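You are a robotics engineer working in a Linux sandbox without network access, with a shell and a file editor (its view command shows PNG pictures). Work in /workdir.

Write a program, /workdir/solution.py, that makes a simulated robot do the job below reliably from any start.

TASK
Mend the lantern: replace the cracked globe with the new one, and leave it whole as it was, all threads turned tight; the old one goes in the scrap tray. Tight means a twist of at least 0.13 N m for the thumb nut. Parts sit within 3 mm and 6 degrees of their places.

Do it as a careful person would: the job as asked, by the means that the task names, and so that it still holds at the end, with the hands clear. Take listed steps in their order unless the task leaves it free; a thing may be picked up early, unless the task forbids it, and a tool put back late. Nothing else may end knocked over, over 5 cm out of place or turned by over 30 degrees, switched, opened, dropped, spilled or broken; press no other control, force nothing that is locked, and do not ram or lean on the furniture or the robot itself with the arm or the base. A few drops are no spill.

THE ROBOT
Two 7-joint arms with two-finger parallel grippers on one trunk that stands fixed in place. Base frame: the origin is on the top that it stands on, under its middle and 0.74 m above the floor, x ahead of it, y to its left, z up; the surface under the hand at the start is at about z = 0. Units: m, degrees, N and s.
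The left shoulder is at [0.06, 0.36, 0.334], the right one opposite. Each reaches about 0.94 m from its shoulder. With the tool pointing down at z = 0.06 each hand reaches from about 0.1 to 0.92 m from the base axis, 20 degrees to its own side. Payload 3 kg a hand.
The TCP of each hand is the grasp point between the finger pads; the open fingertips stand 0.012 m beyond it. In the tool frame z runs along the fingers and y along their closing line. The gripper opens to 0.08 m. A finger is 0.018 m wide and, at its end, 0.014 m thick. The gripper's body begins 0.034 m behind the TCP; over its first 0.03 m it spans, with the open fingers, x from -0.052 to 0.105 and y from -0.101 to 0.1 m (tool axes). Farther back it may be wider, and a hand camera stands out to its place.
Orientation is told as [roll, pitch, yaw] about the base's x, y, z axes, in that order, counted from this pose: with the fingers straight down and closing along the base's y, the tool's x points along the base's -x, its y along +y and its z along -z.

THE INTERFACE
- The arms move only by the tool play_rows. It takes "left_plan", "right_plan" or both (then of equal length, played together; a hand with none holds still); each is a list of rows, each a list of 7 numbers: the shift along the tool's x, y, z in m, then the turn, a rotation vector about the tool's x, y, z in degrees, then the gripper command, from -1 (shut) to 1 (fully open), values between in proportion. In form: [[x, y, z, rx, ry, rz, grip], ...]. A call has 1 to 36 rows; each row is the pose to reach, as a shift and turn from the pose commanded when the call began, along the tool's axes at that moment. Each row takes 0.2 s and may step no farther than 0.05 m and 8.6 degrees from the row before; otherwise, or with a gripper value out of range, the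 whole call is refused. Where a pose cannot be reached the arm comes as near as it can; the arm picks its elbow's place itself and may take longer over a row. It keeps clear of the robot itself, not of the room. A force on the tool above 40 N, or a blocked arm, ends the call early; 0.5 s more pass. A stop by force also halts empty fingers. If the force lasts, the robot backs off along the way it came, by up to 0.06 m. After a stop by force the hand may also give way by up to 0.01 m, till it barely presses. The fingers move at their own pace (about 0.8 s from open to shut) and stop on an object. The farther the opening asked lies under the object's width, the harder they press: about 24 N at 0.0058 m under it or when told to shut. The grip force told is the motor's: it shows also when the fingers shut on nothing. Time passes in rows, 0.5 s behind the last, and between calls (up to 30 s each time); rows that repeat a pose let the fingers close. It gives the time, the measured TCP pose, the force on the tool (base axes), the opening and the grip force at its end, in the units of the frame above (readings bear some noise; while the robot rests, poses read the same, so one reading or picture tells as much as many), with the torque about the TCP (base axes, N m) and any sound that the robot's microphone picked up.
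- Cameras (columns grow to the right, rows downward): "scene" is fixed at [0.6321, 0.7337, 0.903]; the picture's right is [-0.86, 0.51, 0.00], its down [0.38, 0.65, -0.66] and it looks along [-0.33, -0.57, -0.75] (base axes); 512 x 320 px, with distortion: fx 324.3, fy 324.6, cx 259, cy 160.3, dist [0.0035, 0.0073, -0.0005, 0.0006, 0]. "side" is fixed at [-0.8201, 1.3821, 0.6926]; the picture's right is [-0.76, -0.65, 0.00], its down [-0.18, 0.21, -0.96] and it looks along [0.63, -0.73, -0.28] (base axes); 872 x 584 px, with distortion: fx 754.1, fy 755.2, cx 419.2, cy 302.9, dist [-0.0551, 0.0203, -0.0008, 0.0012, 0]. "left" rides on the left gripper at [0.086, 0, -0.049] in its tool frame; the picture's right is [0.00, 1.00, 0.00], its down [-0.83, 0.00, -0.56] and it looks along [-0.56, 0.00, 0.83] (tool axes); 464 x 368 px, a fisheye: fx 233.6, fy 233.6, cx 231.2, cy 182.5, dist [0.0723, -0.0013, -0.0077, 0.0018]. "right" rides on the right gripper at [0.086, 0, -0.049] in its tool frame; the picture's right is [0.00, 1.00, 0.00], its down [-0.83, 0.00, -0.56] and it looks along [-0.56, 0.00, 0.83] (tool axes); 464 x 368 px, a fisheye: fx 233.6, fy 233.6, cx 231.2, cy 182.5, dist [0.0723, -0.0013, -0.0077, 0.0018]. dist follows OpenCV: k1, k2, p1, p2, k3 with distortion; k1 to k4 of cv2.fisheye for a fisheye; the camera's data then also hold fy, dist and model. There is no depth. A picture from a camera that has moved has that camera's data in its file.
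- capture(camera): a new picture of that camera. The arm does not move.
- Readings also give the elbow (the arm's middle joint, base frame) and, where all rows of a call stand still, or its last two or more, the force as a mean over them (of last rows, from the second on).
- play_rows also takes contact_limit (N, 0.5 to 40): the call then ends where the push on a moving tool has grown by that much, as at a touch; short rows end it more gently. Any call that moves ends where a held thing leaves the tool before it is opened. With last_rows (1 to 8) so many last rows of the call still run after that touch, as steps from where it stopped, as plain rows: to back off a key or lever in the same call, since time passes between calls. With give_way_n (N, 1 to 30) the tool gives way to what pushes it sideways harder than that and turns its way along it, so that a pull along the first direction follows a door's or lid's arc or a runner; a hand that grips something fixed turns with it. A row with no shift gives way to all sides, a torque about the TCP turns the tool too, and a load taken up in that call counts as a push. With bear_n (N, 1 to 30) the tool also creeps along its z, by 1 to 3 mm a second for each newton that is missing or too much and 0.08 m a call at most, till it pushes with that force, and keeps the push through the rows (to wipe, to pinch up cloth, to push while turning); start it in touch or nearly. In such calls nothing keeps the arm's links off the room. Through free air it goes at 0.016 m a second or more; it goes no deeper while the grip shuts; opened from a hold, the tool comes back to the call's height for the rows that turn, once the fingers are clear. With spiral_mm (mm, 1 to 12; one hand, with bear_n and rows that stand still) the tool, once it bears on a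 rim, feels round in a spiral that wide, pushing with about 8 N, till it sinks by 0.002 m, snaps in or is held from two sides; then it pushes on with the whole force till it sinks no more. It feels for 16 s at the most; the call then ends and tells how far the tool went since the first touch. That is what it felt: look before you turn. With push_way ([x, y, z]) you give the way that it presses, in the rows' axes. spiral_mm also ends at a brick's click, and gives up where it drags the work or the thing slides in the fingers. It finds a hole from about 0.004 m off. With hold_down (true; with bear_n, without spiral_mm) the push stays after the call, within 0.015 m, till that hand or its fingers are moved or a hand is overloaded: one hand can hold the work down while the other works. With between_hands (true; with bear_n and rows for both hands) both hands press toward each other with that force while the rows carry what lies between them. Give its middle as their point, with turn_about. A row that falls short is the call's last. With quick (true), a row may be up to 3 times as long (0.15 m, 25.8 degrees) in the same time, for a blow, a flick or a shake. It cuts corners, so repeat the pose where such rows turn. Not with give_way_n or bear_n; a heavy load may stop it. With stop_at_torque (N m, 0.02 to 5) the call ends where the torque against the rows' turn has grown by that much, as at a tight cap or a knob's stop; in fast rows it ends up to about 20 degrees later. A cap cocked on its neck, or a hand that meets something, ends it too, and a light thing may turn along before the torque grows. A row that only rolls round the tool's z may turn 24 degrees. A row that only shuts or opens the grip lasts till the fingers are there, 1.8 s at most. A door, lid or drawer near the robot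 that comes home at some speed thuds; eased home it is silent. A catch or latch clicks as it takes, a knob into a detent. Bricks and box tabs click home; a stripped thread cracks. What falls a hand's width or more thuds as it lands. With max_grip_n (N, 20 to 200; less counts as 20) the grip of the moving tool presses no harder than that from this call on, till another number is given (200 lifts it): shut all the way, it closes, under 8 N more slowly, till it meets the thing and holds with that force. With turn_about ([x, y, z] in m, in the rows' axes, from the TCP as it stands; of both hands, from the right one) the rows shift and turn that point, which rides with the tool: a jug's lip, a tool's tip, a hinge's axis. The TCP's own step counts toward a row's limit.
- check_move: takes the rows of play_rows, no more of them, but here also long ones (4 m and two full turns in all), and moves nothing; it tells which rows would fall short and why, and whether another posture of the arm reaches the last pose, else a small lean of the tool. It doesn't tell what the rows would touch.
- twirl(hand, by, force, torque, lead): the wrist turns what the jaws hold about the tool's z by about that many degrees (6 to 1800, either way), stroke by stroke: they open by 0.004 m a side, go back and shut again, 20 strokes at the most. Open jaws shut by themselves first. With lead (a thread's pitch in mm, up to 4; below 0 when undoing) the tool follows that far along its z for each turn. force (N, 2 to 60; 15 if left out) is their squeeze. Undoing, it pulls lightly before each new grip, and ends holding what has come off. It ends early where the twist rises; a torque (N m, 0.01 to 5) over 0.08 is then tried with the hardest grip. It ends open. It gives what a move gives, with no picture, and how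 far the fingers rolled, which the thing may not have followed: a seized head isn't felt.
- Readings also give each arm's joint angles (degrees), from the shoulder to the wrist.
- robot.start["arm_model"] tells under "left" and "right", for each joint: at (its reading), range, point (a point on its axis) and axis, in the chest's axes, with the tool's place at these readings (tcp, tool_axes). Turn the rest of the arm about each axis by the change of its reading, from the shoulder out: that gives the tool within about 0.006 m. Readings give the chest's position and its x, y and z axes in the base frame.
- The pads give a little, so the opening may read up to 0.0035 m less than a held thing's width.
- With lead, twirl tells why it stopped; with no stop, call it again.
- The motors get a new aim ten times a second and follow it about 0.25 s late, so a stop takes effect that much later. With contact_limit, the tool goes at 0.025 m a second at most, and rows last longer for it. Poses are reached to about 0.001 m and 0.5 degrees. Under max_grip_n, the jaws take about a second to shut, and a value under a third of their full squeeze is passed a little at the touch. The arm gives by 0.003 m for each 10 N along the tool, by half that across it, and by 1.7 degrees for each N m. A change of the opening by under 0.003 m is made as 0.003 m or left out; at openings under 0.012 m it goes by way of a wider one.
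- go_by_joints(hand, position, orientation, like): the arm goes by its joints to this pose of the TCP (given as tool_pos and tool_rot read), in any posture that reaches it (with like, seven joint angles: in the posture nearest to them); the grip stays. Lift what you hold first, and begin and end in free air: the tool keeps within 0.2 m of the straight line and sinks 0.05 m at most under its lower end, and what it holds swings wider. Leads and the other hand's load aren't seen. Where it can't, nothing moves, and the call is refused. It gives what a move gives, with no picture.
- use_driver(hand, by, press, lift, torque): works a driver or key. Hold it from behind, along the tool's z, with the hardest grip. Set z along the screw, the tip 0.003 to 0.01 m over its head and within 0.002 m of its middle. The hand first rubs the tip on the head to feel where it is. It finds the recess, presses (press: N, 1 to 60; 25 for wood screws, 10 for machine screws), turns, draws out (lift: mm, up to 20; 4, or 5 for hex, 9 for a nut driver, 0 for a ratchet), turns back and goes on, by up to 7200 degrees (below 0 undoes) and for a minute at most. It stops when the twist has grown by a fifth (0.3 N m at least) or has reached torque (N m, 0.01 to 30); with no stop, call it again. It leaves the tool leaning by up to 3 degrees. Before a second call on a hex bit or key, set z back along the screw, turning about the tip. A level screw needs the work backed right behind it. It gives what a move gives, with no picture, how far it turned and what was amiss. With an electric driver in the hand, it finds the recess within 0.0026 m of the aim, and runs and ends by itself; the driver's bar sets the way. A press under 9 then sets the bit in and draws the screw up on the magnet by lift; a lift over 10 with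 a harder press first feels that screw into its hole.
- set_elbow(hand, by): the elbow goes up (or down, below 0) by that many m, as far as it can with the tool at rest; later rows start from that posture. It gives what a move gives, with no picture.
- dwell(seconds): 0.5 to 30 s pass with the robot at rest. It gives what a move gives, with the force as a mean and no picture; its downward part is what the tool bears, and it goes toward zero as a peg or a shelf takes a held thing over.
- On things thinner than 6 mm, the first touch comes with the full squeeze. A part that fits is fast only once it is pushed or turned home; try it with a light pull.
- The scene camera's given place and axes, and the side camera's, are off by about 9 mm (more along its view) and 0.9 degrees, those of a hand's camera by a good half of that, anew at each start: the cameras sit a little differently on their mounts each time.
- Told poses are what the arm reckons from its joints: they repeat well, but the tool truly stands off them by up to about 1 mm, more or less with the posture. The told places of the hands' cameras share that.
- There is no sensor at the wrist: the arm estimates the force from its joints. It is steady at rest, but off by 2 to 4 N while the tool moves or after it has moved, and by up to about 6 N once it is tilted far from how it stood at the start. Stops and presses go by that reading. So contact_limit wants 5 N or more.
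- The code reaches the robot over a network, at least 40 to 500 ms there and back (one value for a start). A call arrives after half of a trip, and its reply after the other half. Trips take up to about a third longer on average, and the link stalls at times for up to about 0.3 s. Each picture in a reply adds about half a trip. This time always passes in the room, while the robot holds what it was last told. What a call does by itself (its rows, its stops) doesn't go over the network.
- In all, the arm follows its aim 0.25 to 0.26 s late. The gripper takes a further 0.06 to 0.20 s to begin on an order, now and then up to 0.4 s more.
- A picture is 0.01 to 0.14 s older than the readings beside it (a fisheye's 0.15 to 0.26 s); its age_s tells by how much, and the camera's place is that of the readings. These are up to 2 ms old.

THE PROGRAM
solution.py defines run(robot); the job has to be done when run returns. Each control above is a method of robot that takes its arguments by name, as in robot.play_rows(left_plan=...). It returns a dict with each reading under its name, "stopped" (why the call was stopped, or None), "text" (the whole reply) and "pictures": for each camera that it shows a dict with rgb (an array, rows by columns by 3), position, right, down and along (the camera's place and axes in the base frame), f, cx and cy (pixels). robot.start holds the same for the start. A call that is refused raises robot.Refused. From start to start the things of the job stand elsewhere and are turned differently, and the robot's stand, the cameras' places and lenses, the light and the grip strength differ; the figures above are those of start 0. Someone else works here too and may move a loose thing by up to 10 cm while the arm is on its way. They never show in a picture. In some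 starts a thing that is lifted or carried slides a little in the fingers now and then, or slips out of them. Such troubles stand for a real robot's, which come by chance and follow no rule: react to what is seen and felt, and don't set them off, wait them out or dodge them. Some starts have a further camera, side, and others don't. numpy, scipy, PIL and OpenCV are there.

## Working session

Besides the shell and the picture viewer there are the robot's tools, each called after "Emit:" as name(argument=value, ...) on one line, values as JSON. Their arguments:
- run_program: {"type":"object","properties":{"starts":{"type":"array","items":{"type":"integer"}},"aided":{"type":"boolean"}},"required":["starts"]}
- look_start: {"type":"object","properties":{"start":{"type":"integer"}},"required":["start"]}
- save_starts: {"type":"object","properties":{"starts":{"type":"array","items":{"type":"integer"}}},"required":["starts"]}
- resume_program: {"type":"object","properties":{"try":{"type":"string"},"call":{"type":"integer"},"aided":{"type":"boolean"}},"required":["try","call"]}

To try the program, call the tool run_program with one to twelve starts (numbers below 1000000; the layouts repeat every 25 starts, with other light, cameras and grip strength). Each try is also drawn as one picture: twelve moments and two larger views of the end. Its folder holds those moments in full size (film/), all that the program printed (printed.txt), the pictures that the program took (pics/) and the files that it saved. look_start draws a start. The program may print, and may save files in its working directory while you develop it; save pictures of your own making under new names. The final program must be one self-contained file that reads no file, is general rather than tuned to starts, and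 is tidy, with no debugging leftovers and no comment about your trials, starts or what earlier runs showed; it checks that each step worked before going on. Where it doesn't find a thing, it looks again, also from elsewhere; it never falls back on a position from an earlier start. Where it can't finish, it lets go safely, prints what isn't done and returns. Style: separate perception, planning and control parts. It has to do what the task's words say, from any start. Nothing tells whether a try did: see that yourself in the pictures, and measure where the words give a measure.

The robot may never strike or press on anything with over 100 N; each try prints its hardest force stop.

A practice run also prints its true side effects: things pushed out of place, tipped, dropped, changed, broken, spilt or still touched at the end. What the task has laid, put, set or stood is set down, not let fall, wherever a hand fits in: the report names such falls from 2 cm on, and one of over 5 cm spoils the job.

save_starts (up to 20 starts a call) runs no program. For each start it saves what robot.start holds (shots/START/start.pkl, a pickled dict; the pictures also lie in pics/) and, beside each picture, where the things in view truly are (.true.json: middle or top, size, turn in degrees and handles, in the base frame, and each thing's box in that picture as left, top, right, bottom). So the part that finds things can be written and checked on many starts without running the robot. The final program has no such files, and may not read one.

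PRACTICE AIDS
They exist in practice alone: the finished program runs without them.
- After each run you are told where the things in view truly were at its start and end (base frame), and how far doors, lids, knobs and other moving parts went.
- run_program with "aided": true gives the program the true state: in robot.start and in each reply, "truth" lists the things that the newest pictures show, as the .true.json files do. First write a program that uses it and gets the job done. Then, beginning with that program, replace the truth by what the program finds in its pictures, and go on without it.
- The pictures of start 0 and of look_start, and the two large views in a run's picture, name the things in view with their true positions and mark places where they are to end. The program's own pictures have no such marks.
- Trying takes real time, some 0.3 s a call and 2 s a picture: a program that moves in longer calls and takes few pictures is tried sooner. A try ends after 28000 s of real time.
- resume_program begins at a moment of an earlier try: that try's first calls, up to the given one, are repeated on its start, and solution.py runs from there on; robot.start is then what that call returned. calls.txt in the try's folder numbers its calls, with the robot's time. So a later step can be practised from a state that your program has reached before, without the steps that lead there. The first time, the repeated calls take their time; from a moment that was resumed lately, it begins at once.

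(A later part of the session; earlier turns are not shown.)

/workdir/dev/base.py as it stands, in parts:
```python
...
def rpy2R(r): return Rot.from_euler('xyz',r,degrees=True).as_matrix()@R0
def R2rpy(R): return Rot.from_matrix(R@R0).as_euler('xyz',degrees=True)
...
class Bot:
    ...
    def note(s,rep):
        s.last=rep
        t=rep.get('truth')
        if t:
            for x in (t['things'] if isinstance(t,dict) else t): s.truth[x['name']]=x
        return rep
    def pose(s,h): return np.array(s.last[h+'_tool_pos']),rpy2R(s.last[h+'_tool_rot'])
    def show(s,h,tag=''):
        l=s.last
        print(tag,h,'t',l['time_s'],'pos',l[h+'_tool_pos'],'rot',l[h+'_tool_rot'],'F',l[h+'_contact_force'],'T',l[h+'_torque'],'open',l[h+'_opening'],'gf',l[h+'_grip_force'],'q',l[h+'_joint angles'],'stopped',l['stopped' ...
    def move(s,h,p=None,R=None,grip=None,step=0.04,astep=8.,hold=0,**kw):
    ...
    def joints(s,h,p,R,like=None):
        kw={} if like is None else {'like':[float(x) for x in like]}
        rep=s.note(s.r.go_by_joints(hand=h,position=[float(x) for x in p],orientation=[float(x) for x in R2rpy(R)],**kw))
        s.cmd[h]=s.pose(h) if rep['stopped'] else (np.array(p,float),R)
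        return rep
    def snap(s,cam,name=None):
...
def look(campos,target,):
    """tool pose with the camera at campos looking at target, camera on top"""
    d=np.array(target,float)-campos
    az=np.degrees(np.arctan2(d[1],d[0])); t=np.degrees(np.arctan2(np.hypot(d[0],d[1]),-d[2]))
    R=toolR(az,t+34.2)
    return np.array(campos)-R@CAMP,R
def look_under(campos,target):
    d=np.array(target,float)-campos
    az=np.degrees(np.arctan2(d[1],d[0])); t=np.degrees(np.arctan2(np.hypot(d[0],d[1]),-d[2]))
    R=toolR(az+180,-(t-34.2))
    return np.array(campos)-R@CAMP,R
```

View /workdir/pics/a.png

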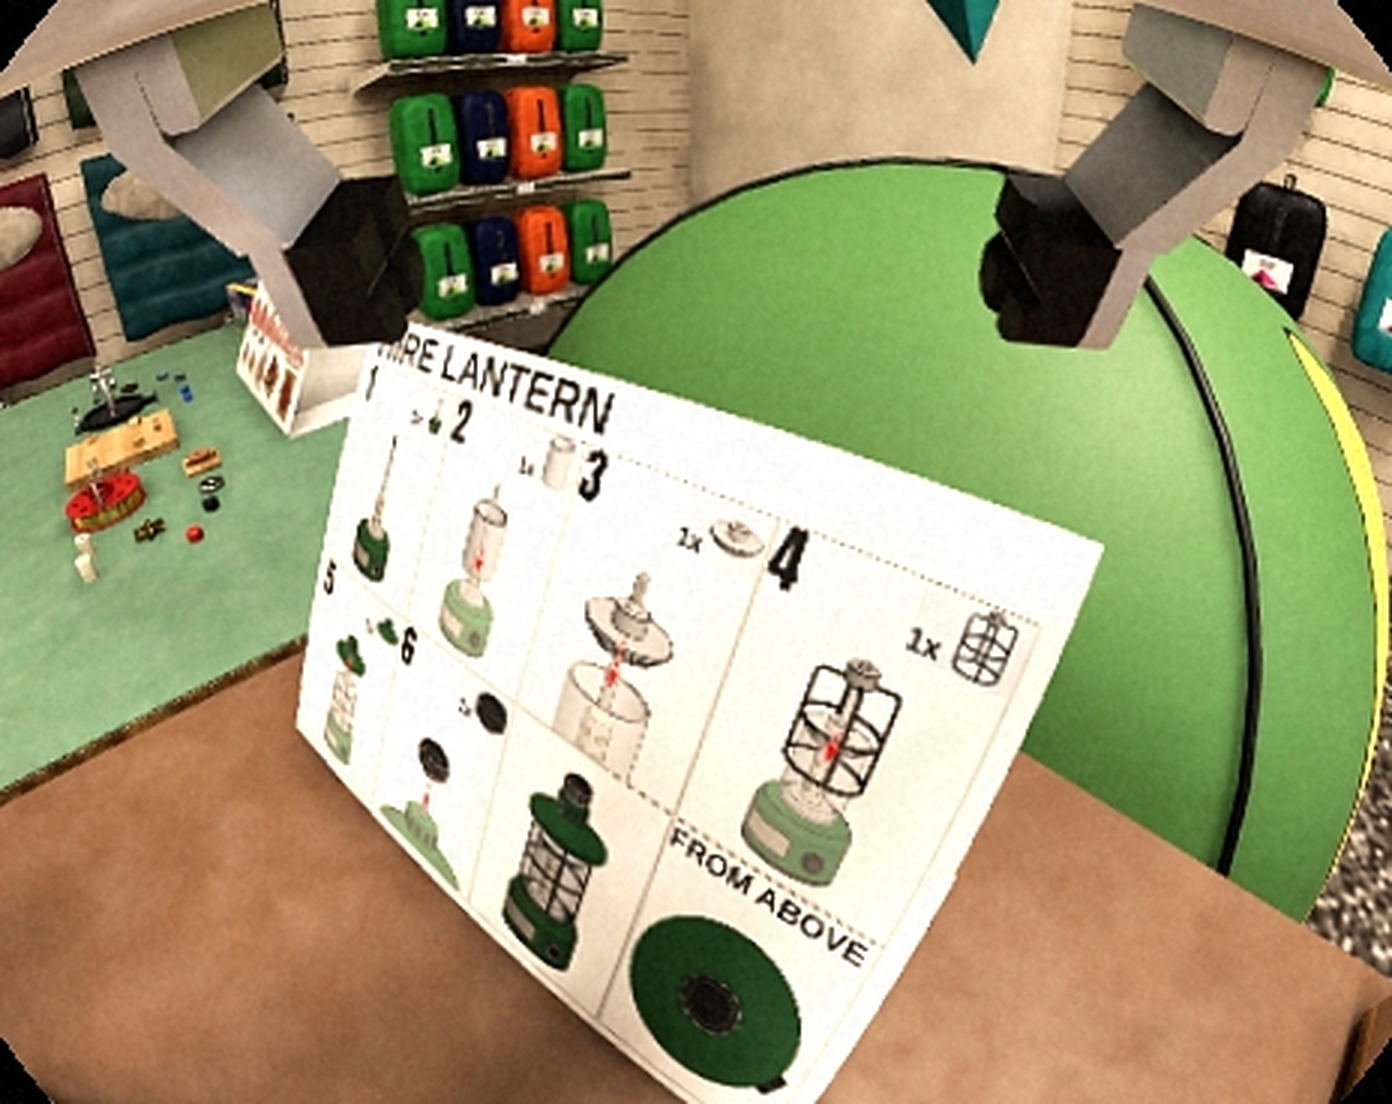

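View /workdir/pics/b.png

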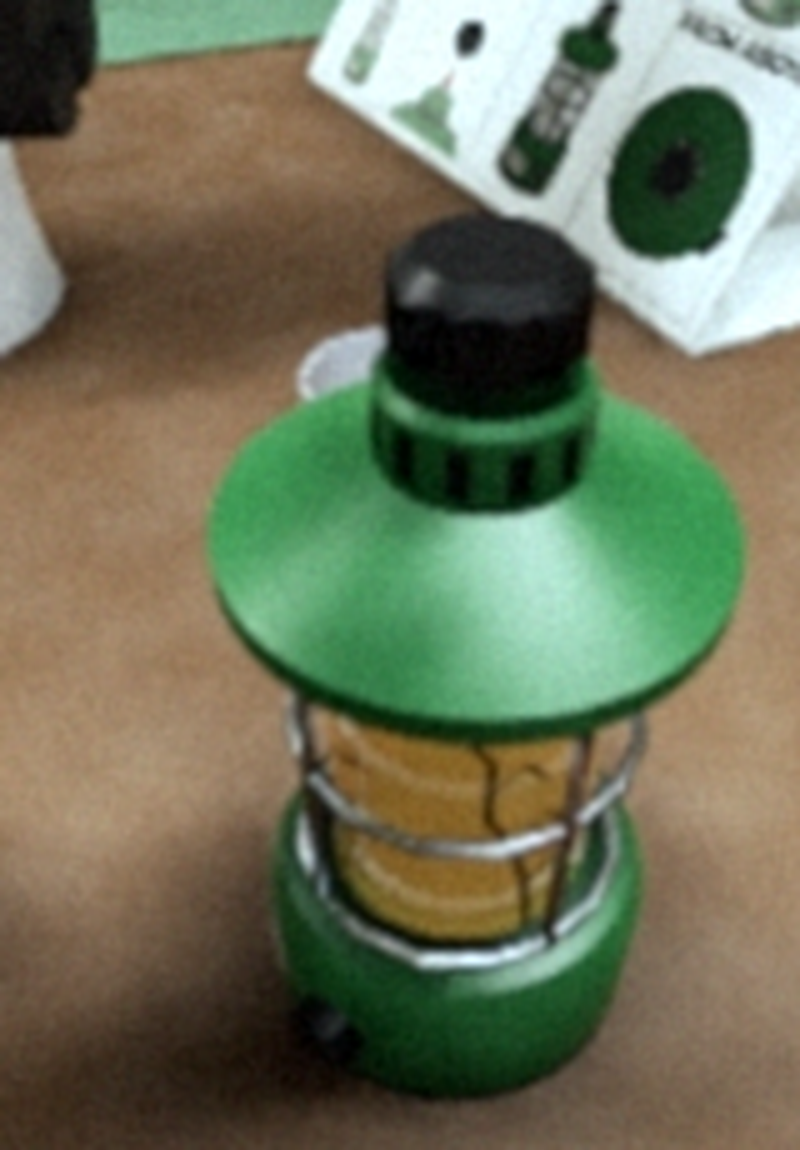

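```bash
cd /workdir/dev && cat > e2.py <<'E'
def tr(b,*names):
    for n in names:
        t=b.truth.get(n)
        if t: print('   ',n,t['centre'],t['yaw'],t['tilt'],t['foot_top_z'])
def run(robot):
    b=Bot(robot)
    L=np.array(b.truth['thumb nut']['centre'][:2])
    h='left'
    R=rpy2R([0,0,-70])
    b.move(h,[*L,0.30],R,grip=0.3); b.show(h)
    b.snap(h,'a0')
    b.move(h,[*L,0.191],R,step=0.02); b.show(h)
    b.snap(h,'a1')
    for k in range(4):
        rep=b.note(robot.twirl(hand=h,by=-360,force=20,lead=-1.5))
        print(rep['text'] if k==0 else [ (k,v) for k,v in rep.items() if not k.startswith(('left_','right_','chest','text','truth','pict'))])
        b.cmd[h]=b.pose(h); b.show(h)
        b.snap(h,f'b{k}'); b.snap('scene'); tr(b,'thumb nut','lantern base','lantern hood')
        if rep[h+'_grip_force']>5: break
E
cat base.py e2.py > ../solution.py
```

```text
(no output)
```

Emit:
run_program(starts=[0], aided=true)

```text
start 0: the program ran to its end; ended at 164 s after 16 calls; force stops 0; side effects: none; picture: runs/004_start0/film.png
truly, at the start (base frame, m): lantern base middle [0.187, -0.039, 0.095], turned -124.0 degrees; new globe middle [0.224, 0.122, 0.035], turned -163.0 degrees; lantern reflector middle [0.189, -0.037, 0.126], turned -124.0 degrees; wire guard middle [0.189, -0.037, 0.101], turned -124.0 degrees; lantern hood middle [0.189, -0.037, 0.158], turned -124.0 degrees; thumb nut middle [0.189, -0.037, 0.186], turned -124.0 degrees; cracked globe middle [0.189, -0.037, 0.087], turned -124.0 degrees; lamp scrap top [0.339, -0.261, 0.004], turned -59.0 degrees; spare globes box middle [0.6, -0.15, 0.045], turned -89.0 degrees; lamp cells box middle [0.6, -0.39, 0.035], turned -92.0 degrees
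truly, at the end (base frame, m): lantern base middle [0.187, -0.039, 0.095], turned -124.0 degrees; new globe middle [0.224, 0.122, 0.035], turned -163.0 degrees; lantern reflector middle [0.188, -0.037, 0.126], turned -124.0 degrees; wire guard middle [0.188, -0.037, 0.101], turned -124.0 degrees; lantern hood middle [0.188, -0.037, 0.158], turned -124.0 degrees; thumb nut middle [0.188, -0.037, 0.191], turned -118.0 degrees; cracked globe middle [0.188, -0.037, 0.087], turned -124.0 degrees; lamp scrap top [0.339, -0.261, 0.004], turned -59.0 degrees; scrap tray middle [0.339, -0.261, 0.018], turned -59.0 degrees; lamp cells box middle [0.6, -0.39, 0.035], turned -92.0 degrees
 -0.0372, 0.1924]
left_tool_rot: [-0.2, 0.2, -74.1]
left_contact_force: [0.6, 0.3, -2.3]
left_mean force: [0.73, 0.44, -2.27]
left_torque: [0.11, -0.05, -0.11]
left_opening: 0.0486
left_grip_force: 0.0
left_joint angles: [43.9, -9.6, 29.0, 151.8, 8.0, 37.2, -7.9]
left_elbow: [0.0451, 0.3189, 0.6578]
right_tool_pos: [0.5236, -0.4302, 0.4261]
right_tool_rot: [-0.1, 0.0, 0.0]
right_contact_force: [-0.1, 2.0, -0.3]
right_mean force: [-0.03, 1.97, -0.25]
right_torque: [-0.17, 0.01, -0.03]
right_opening: 0.08
right_grip_force: 0.1
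right_joint angles: [-7.9, -16.6, -0.6, 122.7, -0.3, 73.9, -8.4]
right_elbow: [0.0489, -0.359, 0.6599]
chest position: [-0.0002, -0.0001, 0.3341]
chest axes: [[1.0, 0.0, 0.0], [0.0, 1.0, 0.0], [0.0, 0.0, 1.0]]
fingers rolled: -360.0
strokes: 5
 left t 50.0 pos [0.188, -0.0372, 0.1924] rot [-0.2, 0.2, -74.1] F [0.6, 0.3, -2.3] T [0.11, -0.05, -0.11] open 0.0486 gf 0.0 q [43.9, -9.6, 29.0, 151.8, 8.0, 37.2, -7.9] stopped None
    thumb nut [0.189, -0.037, 0.187] -122.0 0 [0.177, 0.197]
    lantern base [0.187, -0.039, 0.095] -124.0 0 [0.0, 0.19]
    lantern hood [0.188, -0.037, 0.158] -124.0 0 [0.14, 0.176]
[('stopped', None), ('time_s', 87.1), ('fingers rolled', -360.0), ('strokes', 4)]
 left t 87.1 pos [0.1881, -0.0373, 0.1933] rot [-0.3, 0.0, -73.8] F [1.2, 1.1, 0.1] T [-0.12, 0.15, 0.07] open 0.0477 gf 0.1 q [42.9, -9.9, 30.1, 151.8, 8.7, 37.2, -8.1] stopped None
    thumb nut [0.189, -0.037, 0.188] -119.0 0 [0.178, 0.198]
    lantern base [0.187, -0.039, 0.095] -124.0 0 [0.0, 0.19]
    lantern hood [0.189, -0.037, 0.158] -124.0 0 [0.14, 0.176]
[('stopped', None), ('time_s', 124.8), ('fingers rolled', -360.0), ('strokes', 4)]
 left t 124.8 pos [0.1882, -0.0373, 0.194] rot [-0.5, 0.2, -73.8] F [1.0, 0.3, 0.0] T [-0.07, 0.13, -0.02] open 0.0477 gf 0.1 q [34.6, -11.0, 38.7, 151.5, 12.0, 37.9, -10.6] stopped None
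    thumb nut [0.188, -0.037, 0.19] -119.0 0 [0.18, 0.2]
    lantern base [0.187, -0.039, 0.095] -124.0 0 [0.0, 0.19]
    lantern hood [0.188, -0.037, 0.158] -124.0 0 [0.14, 0.176]
[('stopped', None), ('time_s', 163.4), ('fingers rolled', -360.0), ('strokes', 4)]
 left t 163.4 pos [0.188, -0.0368, 0.1953] rot [-0.6, 0.4, -73.4] F [0.1, 0.6, -1.0] T [0.1, -0.04, -0.01] open 0.0477 gf 0.0 q [32.2, -11.5, 41.2, 151.4, 13.2, 38.5, -11.1] stopped None
    thumb nut [0.188, -0.037, 0.191] -118.0 0 [0.181, 0.201]
    lantern base [0.187, -0.039, 0.095] -124.0 0 [0.0, 0.19]
    lantern hood [0.188, -0.037, 0.158] -124.0 0 [0.14, 0.176]
```

```bash
cd /workdir/dev && cat ../runs/004_start0/calls.txt && cat > e3.py <<'E'
def tr(b,*names):
    for n in names:
        t=b.truth.get(n)
        if t: print('   ',n,t['centre'],t['yaw'],t['tilt'],t['foot_top_z'])
def extra(rep): return [ (k,v) for k,v in rep.items() if not k.startswith(('left_','right_','chest','text','truth','pict'))]
def run(robot):
    b=Bot(robot)
    h='left'
    b.grip[h]=0.2
    for k in range(4):
        rep=b.note(robot.twirl(hand=h,by=-1080,force=20,lead=-1.25))
        print(extra(rep))
        b.cmd[h]=b.pose(h); b.show(h)
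        b.snap(h,f'b{k}'); tr(b,'thumb nut','lantern base','lantern hood')
        if rep[h+'_grip_force']>5: break
E
cat base.py e3.py > ../solution.py
```

```text
1 2.9 s play_rows
2 3.0 s capture
3 5.1 s play_rows
4 5.3 s capture
5 50.0 s twirl
6 50.2 s capture
7 50.5 s capture
8 87.1 s twirl
9 87.3 s capture
10 87.6 s capture
11 124.8 s twirl
12 125.1 s capture
13 125.4 s capture
14 163.4 s twirl
15 163.7 s capture
16 164.1 s capture
```

Emit:
resume_program(try="runs/004_start0", call=14, aided=true)

```text
start 0: the program ran to its end; ended at 228 s after 2 calls; force stops 0; side effects: lamp nut is still touched; picture: runs/005_start0/film.png
truly, at the start (base frame, m): lantern base middle [0.187, -0.039, 0.095], turned -124.0 degrees; new globe middle [0.224, 0.122, 0.035], turned -163.0 degrees; lantern reflector middle [0.189, -0.037, 0.126], turned -124.0 degrees; wire guard middle [0.189, -0.037, 0.101], turned -124.0 degrees; lantern hood middle [0.189, -0.037, 0.158], turned -124.0 degrees; thumb nut middle [0.189, -0.037, 0.186], turned -124.0 degrees; cracked globe middle [0.189, -0.037, 0.087], turned -124.0 degrees; lamp scrap top [0.339, -0.261, 0.004], turned -59.0 degrees; spare globes box middle [0.6, -0.15, 0.045], turned -89.0 degrees; lamp cells box middle [0.6, -0.39, 0.035], turned -92.0 degrees
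truly, at the end (base frame, m): lantern base middle [0.187, -0.039, 0.095], turned -124.0 degrees; new globe middle [0.224, 0.122, 0.035], turned -163.0 degrees; lantern reflector middle [0.188, -0.037, 0.126], turned -124.0 degrees; wire guard middle [0.188, -0.037, 0.101], turned -124.0 degrees; lantern hood middle [0.189, -0.037, 0.158], turned -124.0 degrees; thumb nut middle [0.188, -0.037, 0.199], turned 22.0 degrees; cracked globe middle [0.188, -0.037, 0.087], turned -124.0 degrees; lamp scrap top [0.339, -0.261, 0.004], turned -59.0 degrees; scrap tray middle [0.339, -0.261, 0.018], turned -59.0 degrees; lamp cells box middle [0.6, -0.39, 0.035], turned -92.0 degrees
[('stopped', 'it has come off its thread and is still held'), ('time_s', 227.8), ('fingers rolled', -860.0), ('strokes', 6)]
 left t 227.8 pos [0.188, -0.0371, 0.2028] rot [0.0, 0.4, 66.4] F [0.8, 0.5, -2.3] T [-0.07, 0.17, -0.15] open 0.0307 gf 18.5 q [8.0, -23.3, 66.7, 150.2, 32.2, 43.9, 115.1] stopped it has come off its thread and is still held
    thumb nut [0.188, -0.037, 0.199] 22.0 1 [0.188, 0.209]
    lantern base [0.187, -0.039, 0.095] -124.0 0 [0.0, 0.19]
    lantern hood [0.189, -0.037, 0.158] -124.0 0 [0.14, 0.176]
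```

```bash
cd /workdir/dev && cat > kin.py <<'E'
DH=[(0,0.334,0),(0,0,-90),(0,0.316,90),(0.0825,0,90),(-0.0825,0.384,-90),(0,0,90),(0.088,0,90)]
SIGN={'right':np.array([1,1,1,-1,1,-1,1.]),'left':np.array([-1,1,-1,-1,-1,-1,-1.])}
OFFS={'right':np.array([0,0,0,0,0,180,45.]),'left':np.array([0,0,0,0,0,180,-45.])}
BASE={'right':np.array([0.06,-0.36,0]),'left':np.array([0.06,0.36,0])}
LO=np.array([-164,-99,-164,6,-164,-33,-209.]);HI=np.array([164,99,164,174,164,179,119.])
def frames(h,r):
    r=np.atleast_2d(r); q=np.radians(r*SIGN[h]+OFFS[h]); n=len(q)
    R=np.tile(np.eye(3),(n,1,1)); p=np.tile(BASE[h],(n,1)).astype(float)
    Rs=np.empty((n,8,3,3)); ps=np.empty((n,8,3))
    for i,(a,d,al) in enumerate(DH):
        x,y,z=R[:,:,0],R[:,:,1],R[:,:,2]
        p=p+a*x
        if al==90: y,z=z,-y
        elif al==-90: y,z=-z,y
        p=p+d*z
        c,s=np.cos(q[:,i:i+1]),np.sin(q[:,i:i+1])
        R=np.stack([c*x+s*y,c*y-s*x,z],2)
        Rs[:,i]=R; ps[:,i]=p
    a=np.radians(180-OFFS[h][6]); c,s=np.cos(a),np.sin(a)
    x,y,z=R[:,:,0],R[:,:,1],R[:,:,2]
    Rs[:,7]=np.stack([c*x+s*y,c*y-s*x,z],2); ps[:,7]=p+0.207*z
    return ps,Rs
def jac(h,ps,Rs):
    z=Rs[:,:7,:,2]*SIGN[h][None,:,None]
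    return np.concatenate([np.cross(z,ps[:,7:8]-ps[:,:7]),z],2).transpose(0,2,1)
def err(ps,Rs,p,R):
    return np.concatenate([p-ps[:,7],Rot.from_matrix(R@Rs[:,7].transpose(0,2,1)).as_rotvec()],1)
def ik(h,p,R,r,it=40,margin=0):
    r=np.array(np.atleast_2d(r),float)
    for k in range(it):
        ps,Rs=frames(h,r); e=err(ps,Rs,p,R); J=jac(h,ps,Rs)
        e[:,3:]*=0.3; J[:,3:]*=0.3
        d=(J.transpose(0,2,1)@np.linalg.solve(J@J.transpose(0,2,1)+1e-4*np.eye(6),e[:,:,None]))[:,:,0]
        d=np.degrees(d); d*=np.minimum(1,25/(1e-9+np.abs(d).max(1)))[:,None]
        r=np.clip(r+d,LO+margin,HI-margin)
    ps,Rs=frames(h,r); e=err(ps,Rs,p,R)
    return r,np.linalg.norm(e[:,:3],axis=1)+0.1*np.linalg.norm(e[:,3:],axis=1)
E
cat base.py kin.py > /tmp/k.py; cat >> /tmp/k.py <<'E'
for s in range(0,25,6):
    st=pickle.load(open(f'/workdir/shots/{s}/start.pkl','rb'))
    for h in('left','right'):
        ps,Rs=frames(h,st['arm_model'][h]['at'])
        print(ps[0,7]-st[h+'_tool_pos'],R2rpy(Rs[0,7]).round(2),(ps[0,3]-st[h+'_elbow']).round(4))
for h,r,p,rot in[('left',[8.0, -23.3, 66.7, 150.2, 32.2, 43.9, 115.1],[0.188, -0.0371, 0.2028],[0.0, 0.4, 66.4]),('right',[11.3, -98.3, 63.6, 173.8, 77.3, 91.0, -51.6],[0.1692, -0.0909, 0.2494],[-0.2, -16.1, 69.9])]:
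    ps,Rs=frames(h,r); print(ps[0,7]-p,R2rpy(Rs[0,7])-rot)
E
python3 /tmp/k.py
```

```text
[-1.52766913e-04 -4.79745408e-05  8.90655227e-05] [ 0.02 -0.05 -0.07] [0.0001 0.     0.0004]
[-6.26686998e-05 -3.49625697e-05 -9.49070942e-05] [-0.07  0.01 -0.03] [ 0.0001 -0.0004  0.0005]
[-7.07022399e-05 -1.12476600e-04  2.57333466e-04] [-0.01 -0.01  0.11] [ 0.0002  0.0003 -0.0004]
[-0.00026987  0.00013499 -0.0001434 ] [ 0.01  0.03 -0.04] [0.0003 0.0003 0.0005]
[2.49284282e-04 1.93976377e-05 2.24215161e-04] [0.01 0.   0.  ] [-0.0004 -0.0004  0.0003]
[8.07998429e-05 1.01089377e-04 9.34789825e-05] [ 0.07 -0.02 -0.05] [ 0.0002 -0.0001 -0.0005]
[ 6.17040601e-05  5.13412477e-05 -1.12939532e-05] [ 0.02 -0.06  0.02] [ 0.0004 -0.     -0.0002]
[ 0.00012124 -0.00012156  0.00018892] [ 0.04 -0.02  0.05] [-0.0003 -0.0002 -0.0004]
[ 2.11082141e-05 -1.31373926e-04  7.00580527e-05] [-0.01  0.06 -0.03] [-0.0003  0.0005  0.0002]
[-1.89352630e-04  4.16372912e-05 -1.31207740e-04] [ 0.1   0.03 -0.02] [ 0.     -0.0002 -0.    ]
[-0.00011594 -0.00014572  0.00017571] [0.10231435 0.06862402 0.11513297]
[-2.01181370e-04 -2.39245474e-04 -6.33722494e-05] [ 0.07909989 -0.04317626  0.01768531]
```

```bash
cd /workdir/dev && cat > col.py <<'E'
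SPH=[(0,0,0,-0.17,.065),(0,0,0,-0.11,.062),(0,0,-0.03,-0.04,.06),(0,0,-0.075,0,.062),
(1,0,0,0.075,.062),(1,0,0,0.02,.06),(1,0,-0.06,0.03,.06),(1,0,-0.12,0,.06),(1,0,-0.17,0,.06),
(2,0,0,-0.11,.06),(2,0,0,-0.06,.06),(2,0.04,0.03,-0.02,.055),(2,0.0825,0.06,0,.058),(2,0.0825,0.02,0,.056),
(3,0,0,0.06,.058),(3,0,0,0.02,.056),(3,-0.04,0.03,0.03,.055),(3,-0.0825,0.06,0,.058),(3,-0.0825,0.11,0,.058),
(4,0,0,-0.23,.058),(4,0,0.03,-0.19,.05),(4,0,0.06,-0.15,.042),(4,0,0.08,-0.10,.038),(4,0,0.085,-0.055,.042),(4,0,0.082,0,.054),(4,0,0.03,0,.052),
(5,0,0,0.003,.054),(5,0.045,0,0,.047),(5,0.088,0.042,0,.05),(5,0.088,-0.01,0,.05),
(6,0,0,0.075,.05),(6,0.045,0.045,0.085,.03),(6,0.06,0.06,0.085,.022)]
SPH+=[(7,0,y,z,.034) for y in(-0.075,-0.038,0,0.038,0.075) for z in(-0.064,-0.09)]
SPH+=[(7,0.086,0,-0.056,.024),(7,0.05,0,-0.08,.018)]
SPH=np.array(SPH)
def spheres(h,r):
    ps,Rs=frames(h,r); k=SPH[:,0].astype(int)
    return ps[:,k]+np.einsum('nkij,kj->nki',Rs[:,k],SPH[:,1:4])
def project(pic,P):
    d=np.asarray(P,float)-pic['position']
    x,y,z=d@pic['right'],d@pic['down'],d@pic['along']; k=pic['dist']
    if pic['model']=='fisheye':
        r=np.hypot(x,y)+1e-12; t=np.arctan2(r,z); t2=t*t
        s=t*(1+t2*(k[0]+t2*(k[1]+t2*(k[2]+t2*k[3]))))/r; u,v=x*s,y*s
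    else:
        a,b=x/z,y/z; r2=a*a+b*b; s=1+r2*(k[0]+r2*(k[1]+r2*k[4]))
        u=a*s+2*k[2]*a*b+k[3]*(r2+2*a*a); v=b*s+k[2]*(r2+2*b*b)+2*k[3]*a*b
    return np.stack([pic['f']*u+pic['cx'],pic['fy']*v+pic['cy']],-1)
E
cat base.py kin.py col.py > /tmp/k.py; cat >> /tmp/k.py <<'E'
out=[]
for s,c in[(0,'side'),(8,'scene'),(16,'scene'),(18,'scene')]:
    st=pickle.load(open(f'/workdir/shots/{s}/start.pkl','rb'))
    pic=st['pictures'][c]; k=2 if c=='scene' else 1024/872
    im=cv2.resize(pic['rgb'],None,fx=k,fy=k,interpolation=cv2.INTER_CUBIC)[:640].copy()
    for h in('left','right'):
        S=spheres(h,st['arm_model'][h]['at'])[0]
        for P,r in zip(S,SPH[:,4]):
            u=project(pic,P); z=(P-pic['position'])@pic['along']
            if z>0.05: cv2.circle(im,tuple(int(x*k) for x in u),int(k*pic['f']*r/z),(255,0,0),1)
    for P in [(0,0,0),(0,0,.1),(-0.1,0,.8),(-0.05,0,0.4)]:
        u=project(pic,P); cv2.circle(im,tuple(int(x*k) for x in u),3,(0,255,255),-1)
    out.append(im)
cv2.imwrite('/workdir/pics/a.png',np.vstack([np.hstack(out[:2]),np.hstack(out[2:])])[:,:,::-1])
E
python3 /tmp/k.py
```

```text
(no output)
```

View /workdir/pics/a.png

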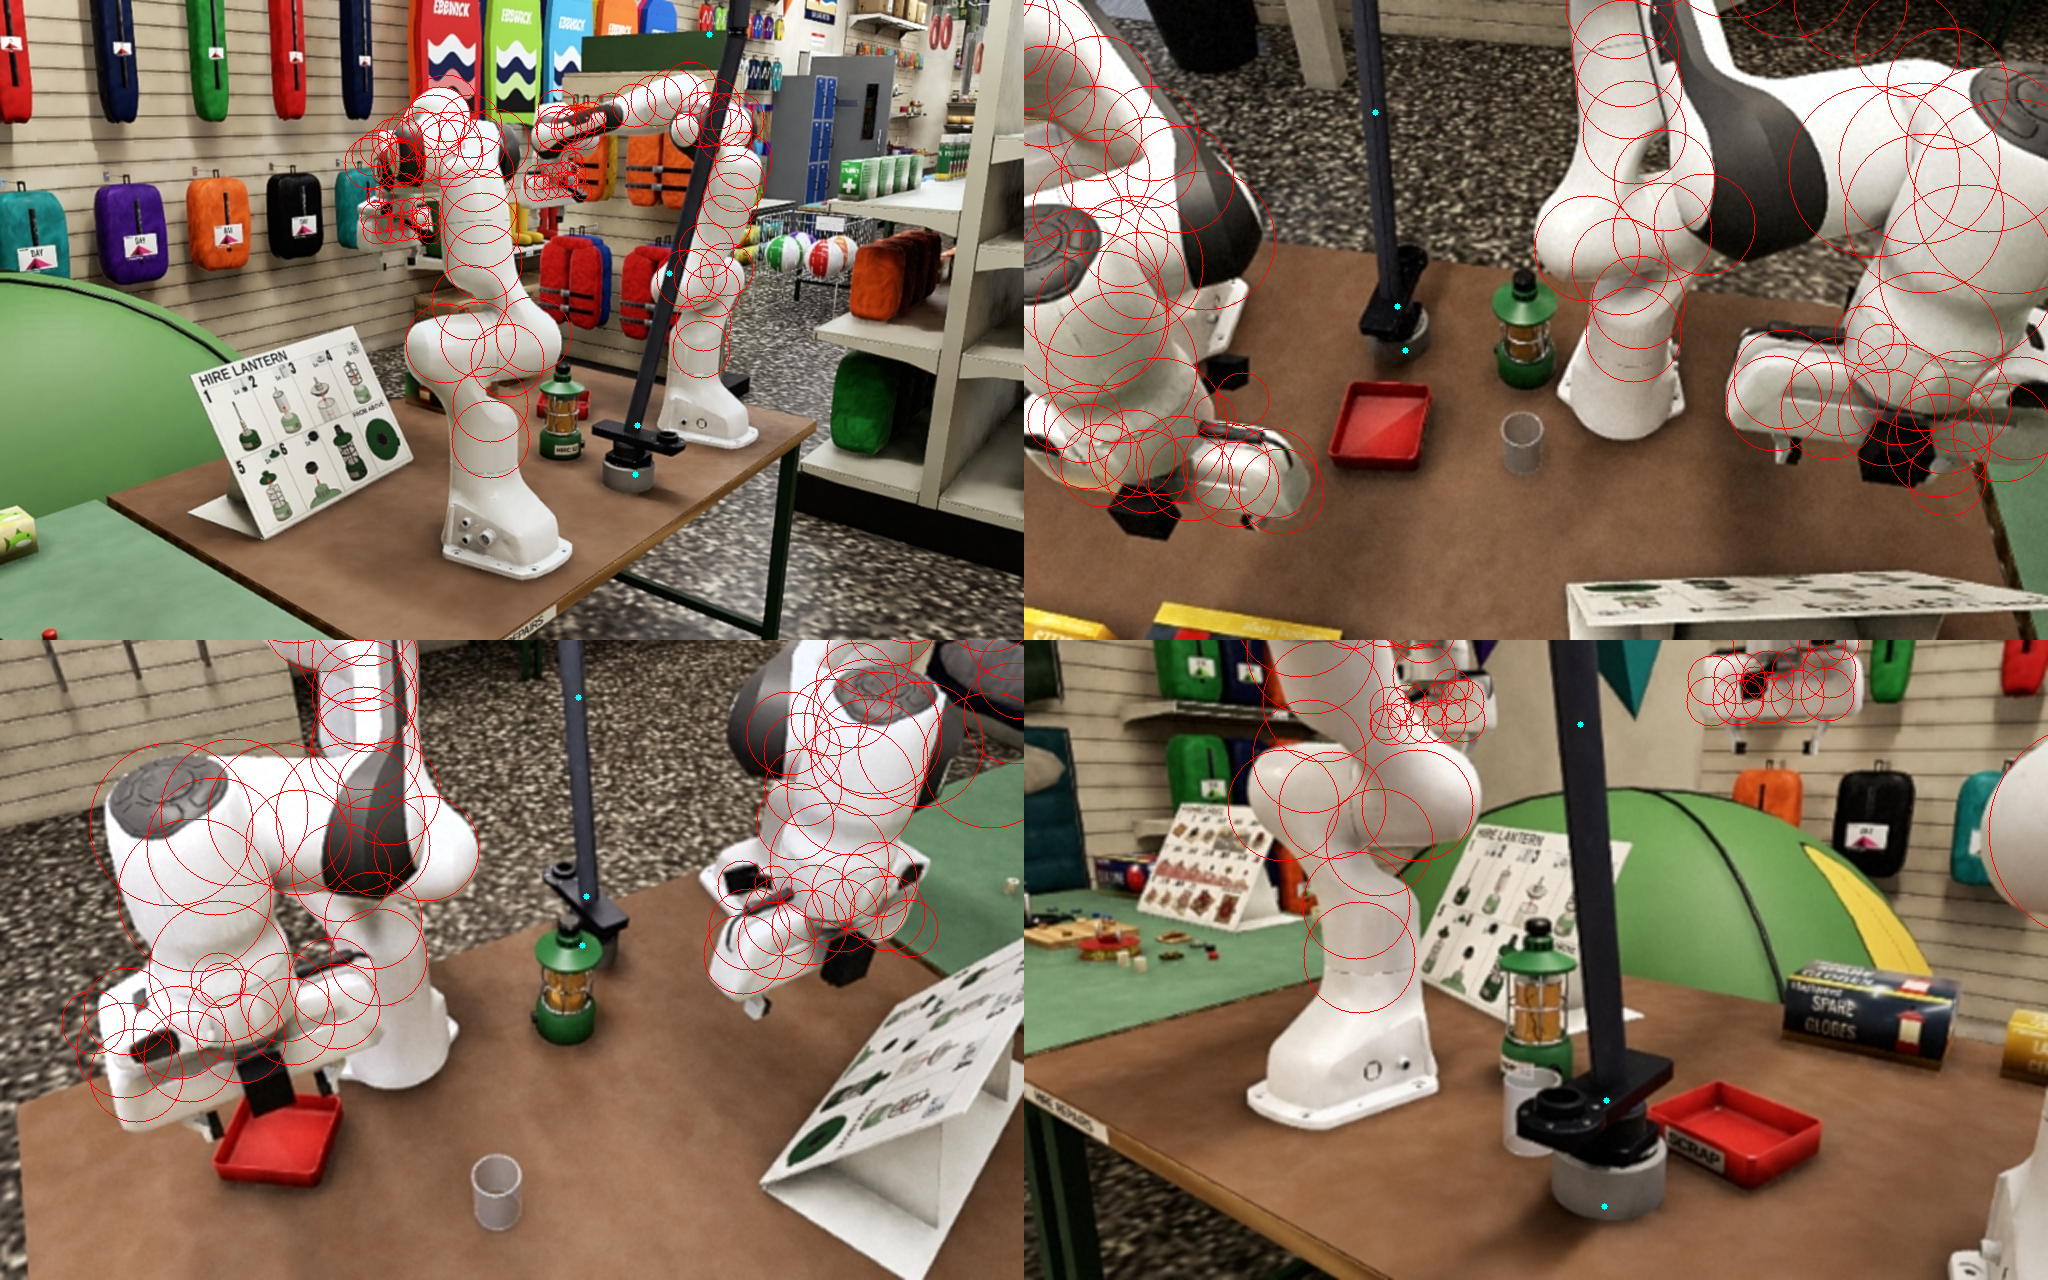

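```bash
cd /workdir/dev && python3 - <<'E'
s=open('kin.py').read()
s=s.replace("""'left':np.array([-1,1,-1,-1,-1,-1,-1.])}""","""'left':np.array([-1,1,-1,-1,-1,-1,-1.])}""")
c=open('col.py').read()
c=c.replace("""def spheres(h,r):
    ps,Rs=frames(h,r); k=SPH[:,0].astype(int)
    return ps[:,k]+np.einsum('nkij,kj->nki',Rs[:,k],SPH[:,1:4])""","""def spheres(h,r):
    ps,Rs=frames('right',r); k=SPH[:,0].astype(int)
    S=ps[:,k]+np.einsum('nkij,kj->nki',Rs[:,k],SPH[:,1:4])
    return S*[1,-1,1] if h=='left' else S
def clear(h,r,cyl=(),other=None):
    S=spheres(h,r); rad=SPH[:,4]
    d=(S[:,4:,2]-rad[4:]).min(1)
    pole=np.array([[-0.2*(z-0.1)*(z>0.1),0,z] for z in np.arange(0.05,0.9,0.04)])
    obs=[(pole,0.045)]
    for b in BASE.values(): obs.append((np.array([b+[0,0,0.06],b+[-0.06,0,0.05],b+[0,0,0.14]]),0.085))
    for P,ro in obs:
        d=np.minimum(d,(np.linalg.norm(S[:,9:,None]-P,axis=3).min(2)-rad[9:]-ro).min(1))
    d=np.minimum(d,(np.linalg.norm(S[:,23:,None]-S[:,None,:9],axis=3)-rad[23:,None]-rad[:9]).min((1,2)))
    if other is not None:
        d=np.minimum(d,(np.linalg.norm(S[:,:,None]-other,axis=3)-rad[:,None]-rad).min((1,2)))
    for x,y,ro,top in cyl:
        a=np.maximum(0,np.hypot(S[:,:,0]-x,S[:,:,1]-y)-ro); c=np.maximum(0,S[:,:,2]-top)
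        d=np.minimum(d,(np.hypot(a,c)-rad).min(1))
    return d
def postures(b,h,p,R,cyl=(),n=150):
    rng=np.random.default_rng(0)
    r,e=ik(h,np.array(p),R,rng.uniform(LO,HI,(n,7)),margin=8); r=r[e<1e-3]
    if not len(r): return None
    o='left' if h=='right' else 'right'
    c=clear(h,r,cyl,spheres(o,b.last[o+'_joint angles'])[0])
    m=np.minimum(r-LO,HI-r).min(1)
    sc=np.minimum(c,0.03)*3000+np.minimum(m,25)*2-np.abs(r-b.last[h+'_joint angles']).max(1)*0.3
    i=sc.argmax(); print('posture',r[i].round(),'clear',c[i].round(3),'margin',m[i].round())
    return r[i]
def tr(b,*names):
    for n in names:
        t=b.truth.get(n)
        if t: print('   ',n,t['centre'],t['yaw'],t['tilt'],t['foot_top_z'])
def extra(rep): return [ (k,v) for k,v in rep.items() if not k.startswith(('left_','right_','chest','text','truth','pict'))]""")
c=c.replace("SPH+=[(7,0.086,0,-0.056,.024),(7,0.05,0,-0.08,.018)]","SPH+=[(7,0.086,0,-0.056,.024),(7,0.05,0,-0.08,.018),(7,-0.036,0,-0.062,.024)]")
open('col.py','w').write(c)
E
cat > e4.py <<'E'
def run(robot):
    b=Bot(robot)
    h='left'; o='right'
    L=np.array([0.1883,-0.037])
    b.grip[h]=-1
    p,R=b.cmd[h]
    b.move(h,p+[0,0,0.03],step=0.01,max_grip_n=20); b.show(h); b.snap(h,'n0')
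    # observer
    po,Ro=look_under(np.array([0.30,-0.15,0.21]),[*L,0.19])
    q=postures(b,o,po,Ro,[(0.34,-0.26,0.09,0.035),(*L,0.05,0.2)])
    for az in (135,):
        for f in (look,look_under):
            po,Ro=f(np.array([0.30,-0.15,0.21]),[*L,0.18]); print(f.__name__,po)
            q=postures(b,o,po,Ro,[(0.34,-0.26,0.09,0.035),(*L,0.05,0.2)])
    po,Ro=look(np.array([0.33,-0.18,0.24]),[*L,0.18])
    q=postures(b,o,po,Ro,[(0.34,-0.26,0.09,0.035),(*L,0.05,0.2)])
    try:
        b.joints(o,po,Ro,q); print(extra(b.last)); b.show(o); b.snap(o,'o0')
    except robot.Refused as e: print(e)
    b.move(h,p+[0,0,0.06],rpy2R([0,0,-60])); b.show(h); b.snap(o,'o1'); b.snap(h,'n1')
    P=np.array([0.36,0.12])
    b.move(h,[*P,0.26]); b.move(h,[*P,0.03]); b.move(h,[*P,0.010],step=0.005,contact_limit=5); b.show(h); b.snap(h,'n2'); tr(b,'thumb nut')
    b.move(h,grip=0.4); b.move(h,[*P,0.1]); b.snap(h,'n3'); tr(b,'thumb nut')
    b.move(h,[*P,0.26]); b.move(h,[*L,0.26]); b.snap(h,'h0');b.snap(o,'o2')
    b.move(h,[*L,0.172],step=0.02); b.snap(o,'o3')
    b.move(h,grip=-1); b.show(h); b.snap(h,'h1'); tr(b,'lantern hood')
    b.move(h,[*L,0.24],step=0.01); b.show(h); b.snap(h,'h2'); b.snap(o,'o4'); tr(b,'lantern hood','wire guard')
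    P=np.array([0.36,0.0])
    b.move(h,[*P,0.26]); b.move(h,[*P,0.05]); b.move(h,[*P,0.025],step=0.005,contact_limit=5); b.show(h); tr(b,'lantern hood')
    b.move(h,grip=0.6); b.move(h,[*P,0.12]); b.snap(h,'h3'); tr(b,'lantern hood')
    b.move(h,[*P,0.26]); b.move(h,[*L,0.24]); b.snap(h,'g0');b.snap(o,'o5'); b.show(h)
E
cat base.py kin.py col.py e4.py > ../solution.py; cat ../runs/005_start0/calls.txt | tail -3
```

```text
14 163.4 s twirl
15 227.8 s twirl
16 228.0 s capture
```

Emit:
resume_program(try="runs/005_start0", call=15, aided=true)

```text
start 0: the program ran to its end; ended at 270 s after 35 calls; force stops 0; side effects: none; picture: runs/006_start0/film.png
truly, at the start (base frame, m): lantern base middle [0.187, -0.039, 0.095], turned -124.0 degrees; new globe middle [0.224, 0.122, 0.035], turned -163.0 degrees; lantern reflector middle [0.189, -0.037, 0.126], turned -124.0 degrees; wire guard middle [0.189, -0.037, 0.101], turned -124.0 degrees; lantern hood middle [0.189, -0.037, 0.158], turned -124.0 degrees; thumb nut middle [0.189, -0.037, 0.186], turned -124.0 degrees; cracked globe middle [0.189, -0.037, 0.087], turned -124.0 degrees; lamp scrap top [0.339, -0.261, 0.004], turned -59.0 degrees; spare globes box middle [0.6, -0.15, 0.045], turned -89.0 degrees; lamp cells box middle [0.6, -0.39, 0.035], turned -92.0 degrees
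truly, at the end (base frame, m): lantern base middle [0.187, -0.039, 0.095], turned -124.0 degrees; new globe middle [0.224, 0.122, 0.035], turned -163.0 degrees; lantern reflector middle [0.188, -0.037, 0.126], turned -124.0 degrees; wire guard middle [0.188, -0.037, 0.101], turned -124.0 degrees; lantern hood middle [0.36, 0.001, 0.018], turned -123.0 degrees; thumb nut middle [0.36, 0.121, 0.01], turned -105.0 degrees; cracked globe middle [0.188, -0.037, 0.087], turned -124.0 degrees; lamp scrap top [0.339, -0.261, 0.004], turned -59.0 degrees; scrap tray middle [0.339, -0.261, 0.018], turned -59.0 degrees; spare globes box middle [0.6, -0.15, 0.045], turned -89.0 degrees; lamp cells box middle [0.6, -0.39, 0.035], turned -92.0 degrees
 -29.9, 63.5, 148.4, 35.3, 51.4, 112.3] stopped None
posture [-78.  78.  96. 166. -37.  52. -67.] clear -0.022 margin 8.0
look [ 0.24429644 -0.09364814  0.15068237]
posture [-16.  44.  28. 142.  54.  97.  11.] clear -0.034 margin 32.0
look_under [ 0.23292638 -0.08214575  0.23634256]
posture [-77.  75.  97. 166. -38.  51. -66.] clear -0.026 margin 8.0
posture [-21.  35.  28. 142.  51. 100.  15.] clear 0.016 margin 32.0
[('stopped', None), ('time_s', 231.9)]
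 right t 231.9 pos [0.2789, -0.1282, 0.1727] rot [179.5, 72.4, 134.5] F [0.6, 1.9, 0.4] T [0.05, -0.14, 0.28] open 0.08 gf 0.0 q [-21.3, 35.5, 28.5, 141.7, 50.4, 99.5, 15.5] stopped None
 left t 236.2 pos [0.1884, -0.0371, 0.2634] rot [-0.3, 0.2, -59.5] F [-0.6, 1.4, -2.5] T [-0.19, -0.09, 0.06] open 0.0307 gf 23.9 q [33.8, -21.5, 38.2, 147.6, 17.3, 51.0, -0.7] stopped None
 left t 242.6 pos [0.3596, 0.1208, 0.0142] rot [-0.1, -0.1, -59.9] F [-0.2, 1.5, -0.6] T [-0.02, 0.0, -0.17] open 0.0307 gf 23.8 q [28.4, 21.4, 4.9, 154.8, -22.9, 4.3, -4.1] stopped stopped in row 4 (left hand): the force on the tool changed by as much as was asked; the commanded pose now lies on the row's line, as far along as the tool got
    thumb nut [0.36, 0.121, 0.01] -105.0 0 [0.0, 0.02]
    thumb nut [0.36, 0.121, 0.01] -105.0 0 [0.0, 0.02]
 left t 254.0 pos [0.1883, -0.0383, 0.1723] rot [0.0, -0.1, -59.9] F [-0.1, 0.5, 1.9] T [0.12, 0.0, 0.07] open 0.0355 gf 18.8 q [26.1, -8.0, 47.6, 152.3, 10.7, 33.4, 4.5] stopped None
    lantern hood [0.188, -0.037, 0.158] -123.0 0 [0.14, 0.176]
 left t 256.4 pos [0.188, -0.0377, 0.2396] rot [0.0, -0.1, -59.9] F [0.4, 0.7, -3.1] T [-0.19, -0.02, -0.02] open 0.0355 gf 18.8 q [30.5, -19.4, 42.4, 149.2, 18.0, 46.6, -1.2] stopped None
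    lantern hood [0.188, -0.037, 0.225] -123.0 0 [0.207, 0.243]
    wire guard [0.188, -0.037, 0.101] -124.0 0 [0.052, 0.149]
 left t 262.7 pos [0.36, -0.0003, 0.0323] rot [0.0, -0.1, -59.9] F [1.5, 0.4, 0.6] T [-0.02, -0.05, -0.14] open 0.0358 gf 18.7 q [27.5, 25.6, 18.1, 140.3, -27.2, 16.9, 10.1] stopped stopped in row 5 (left hand): the force on the tool changed by as much as was asked; the commanded pose now lies on the row's line, as far along as the tool got
    lantern hood [0.36, 0.001, 0.018] -123.0 0 [0.0, 0.036]
    lantern hood [0.36, 0.001, 0.018] -123.0 0 [0.0, 0.036]
 left t 269.4 pos [0.1888, -0.0375, 0.24] rot [0.0, -0.1, -59.8] F [1.1, 0.5, -1.0] T [0.11, 0.09, -0.2] open 0.0637 gf 0.0 q [30.0, -19.6, 42.8, 149.2, 18.1, 46.8, -1.4] stopped None
```

```bash
cd /workdir; cat > dev/mont.py <<'E'
import sys,cv2,numpy as np
# mont.py dir cols scale names...
d=sys.argv[1];cols=int(sys.argv[2]);k=float(sys.argv[3]);ims=[]
for n in sys.argv[4:]:
    crop=None
    if ':' in n: n,c=n.split(':'); crop=list(map(int,c.split(',')))
    im=cv2.imread(f'{d}/{n}.png')
    if crop: im=im[crop[1]:crop[3],crop[0]:crop[2]]
    im=cv2.resize(im,None,fx=k,fy=k,interpolation=cv2.INTER_CUBIC)
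    cv2.putText(im,n,(5,18),0,0.6,(255,255,0),2); ims.append(im)
H=max(i.shape[0] for i in ims);W=max(i.shape[1] for i in ims)
rows=-(-len(ims)//cols);out=np.zeros((H*rows,W*cols,3),np.uint8)
for i,im in enumerate(ims): out[i//cols*H:i//cols*H+im.shape[0],i%cols*W:i%cols*W+im.shape[1]]=im
cv2.imwrite('/workdir/pics/m.png',out)
E
python3 dev/mont.py runs/006_start0 4 1 o0 o1 o3 o4 n0 n2 n3 h0 h1 h2 h3 g0
```

```text
(no output)
```

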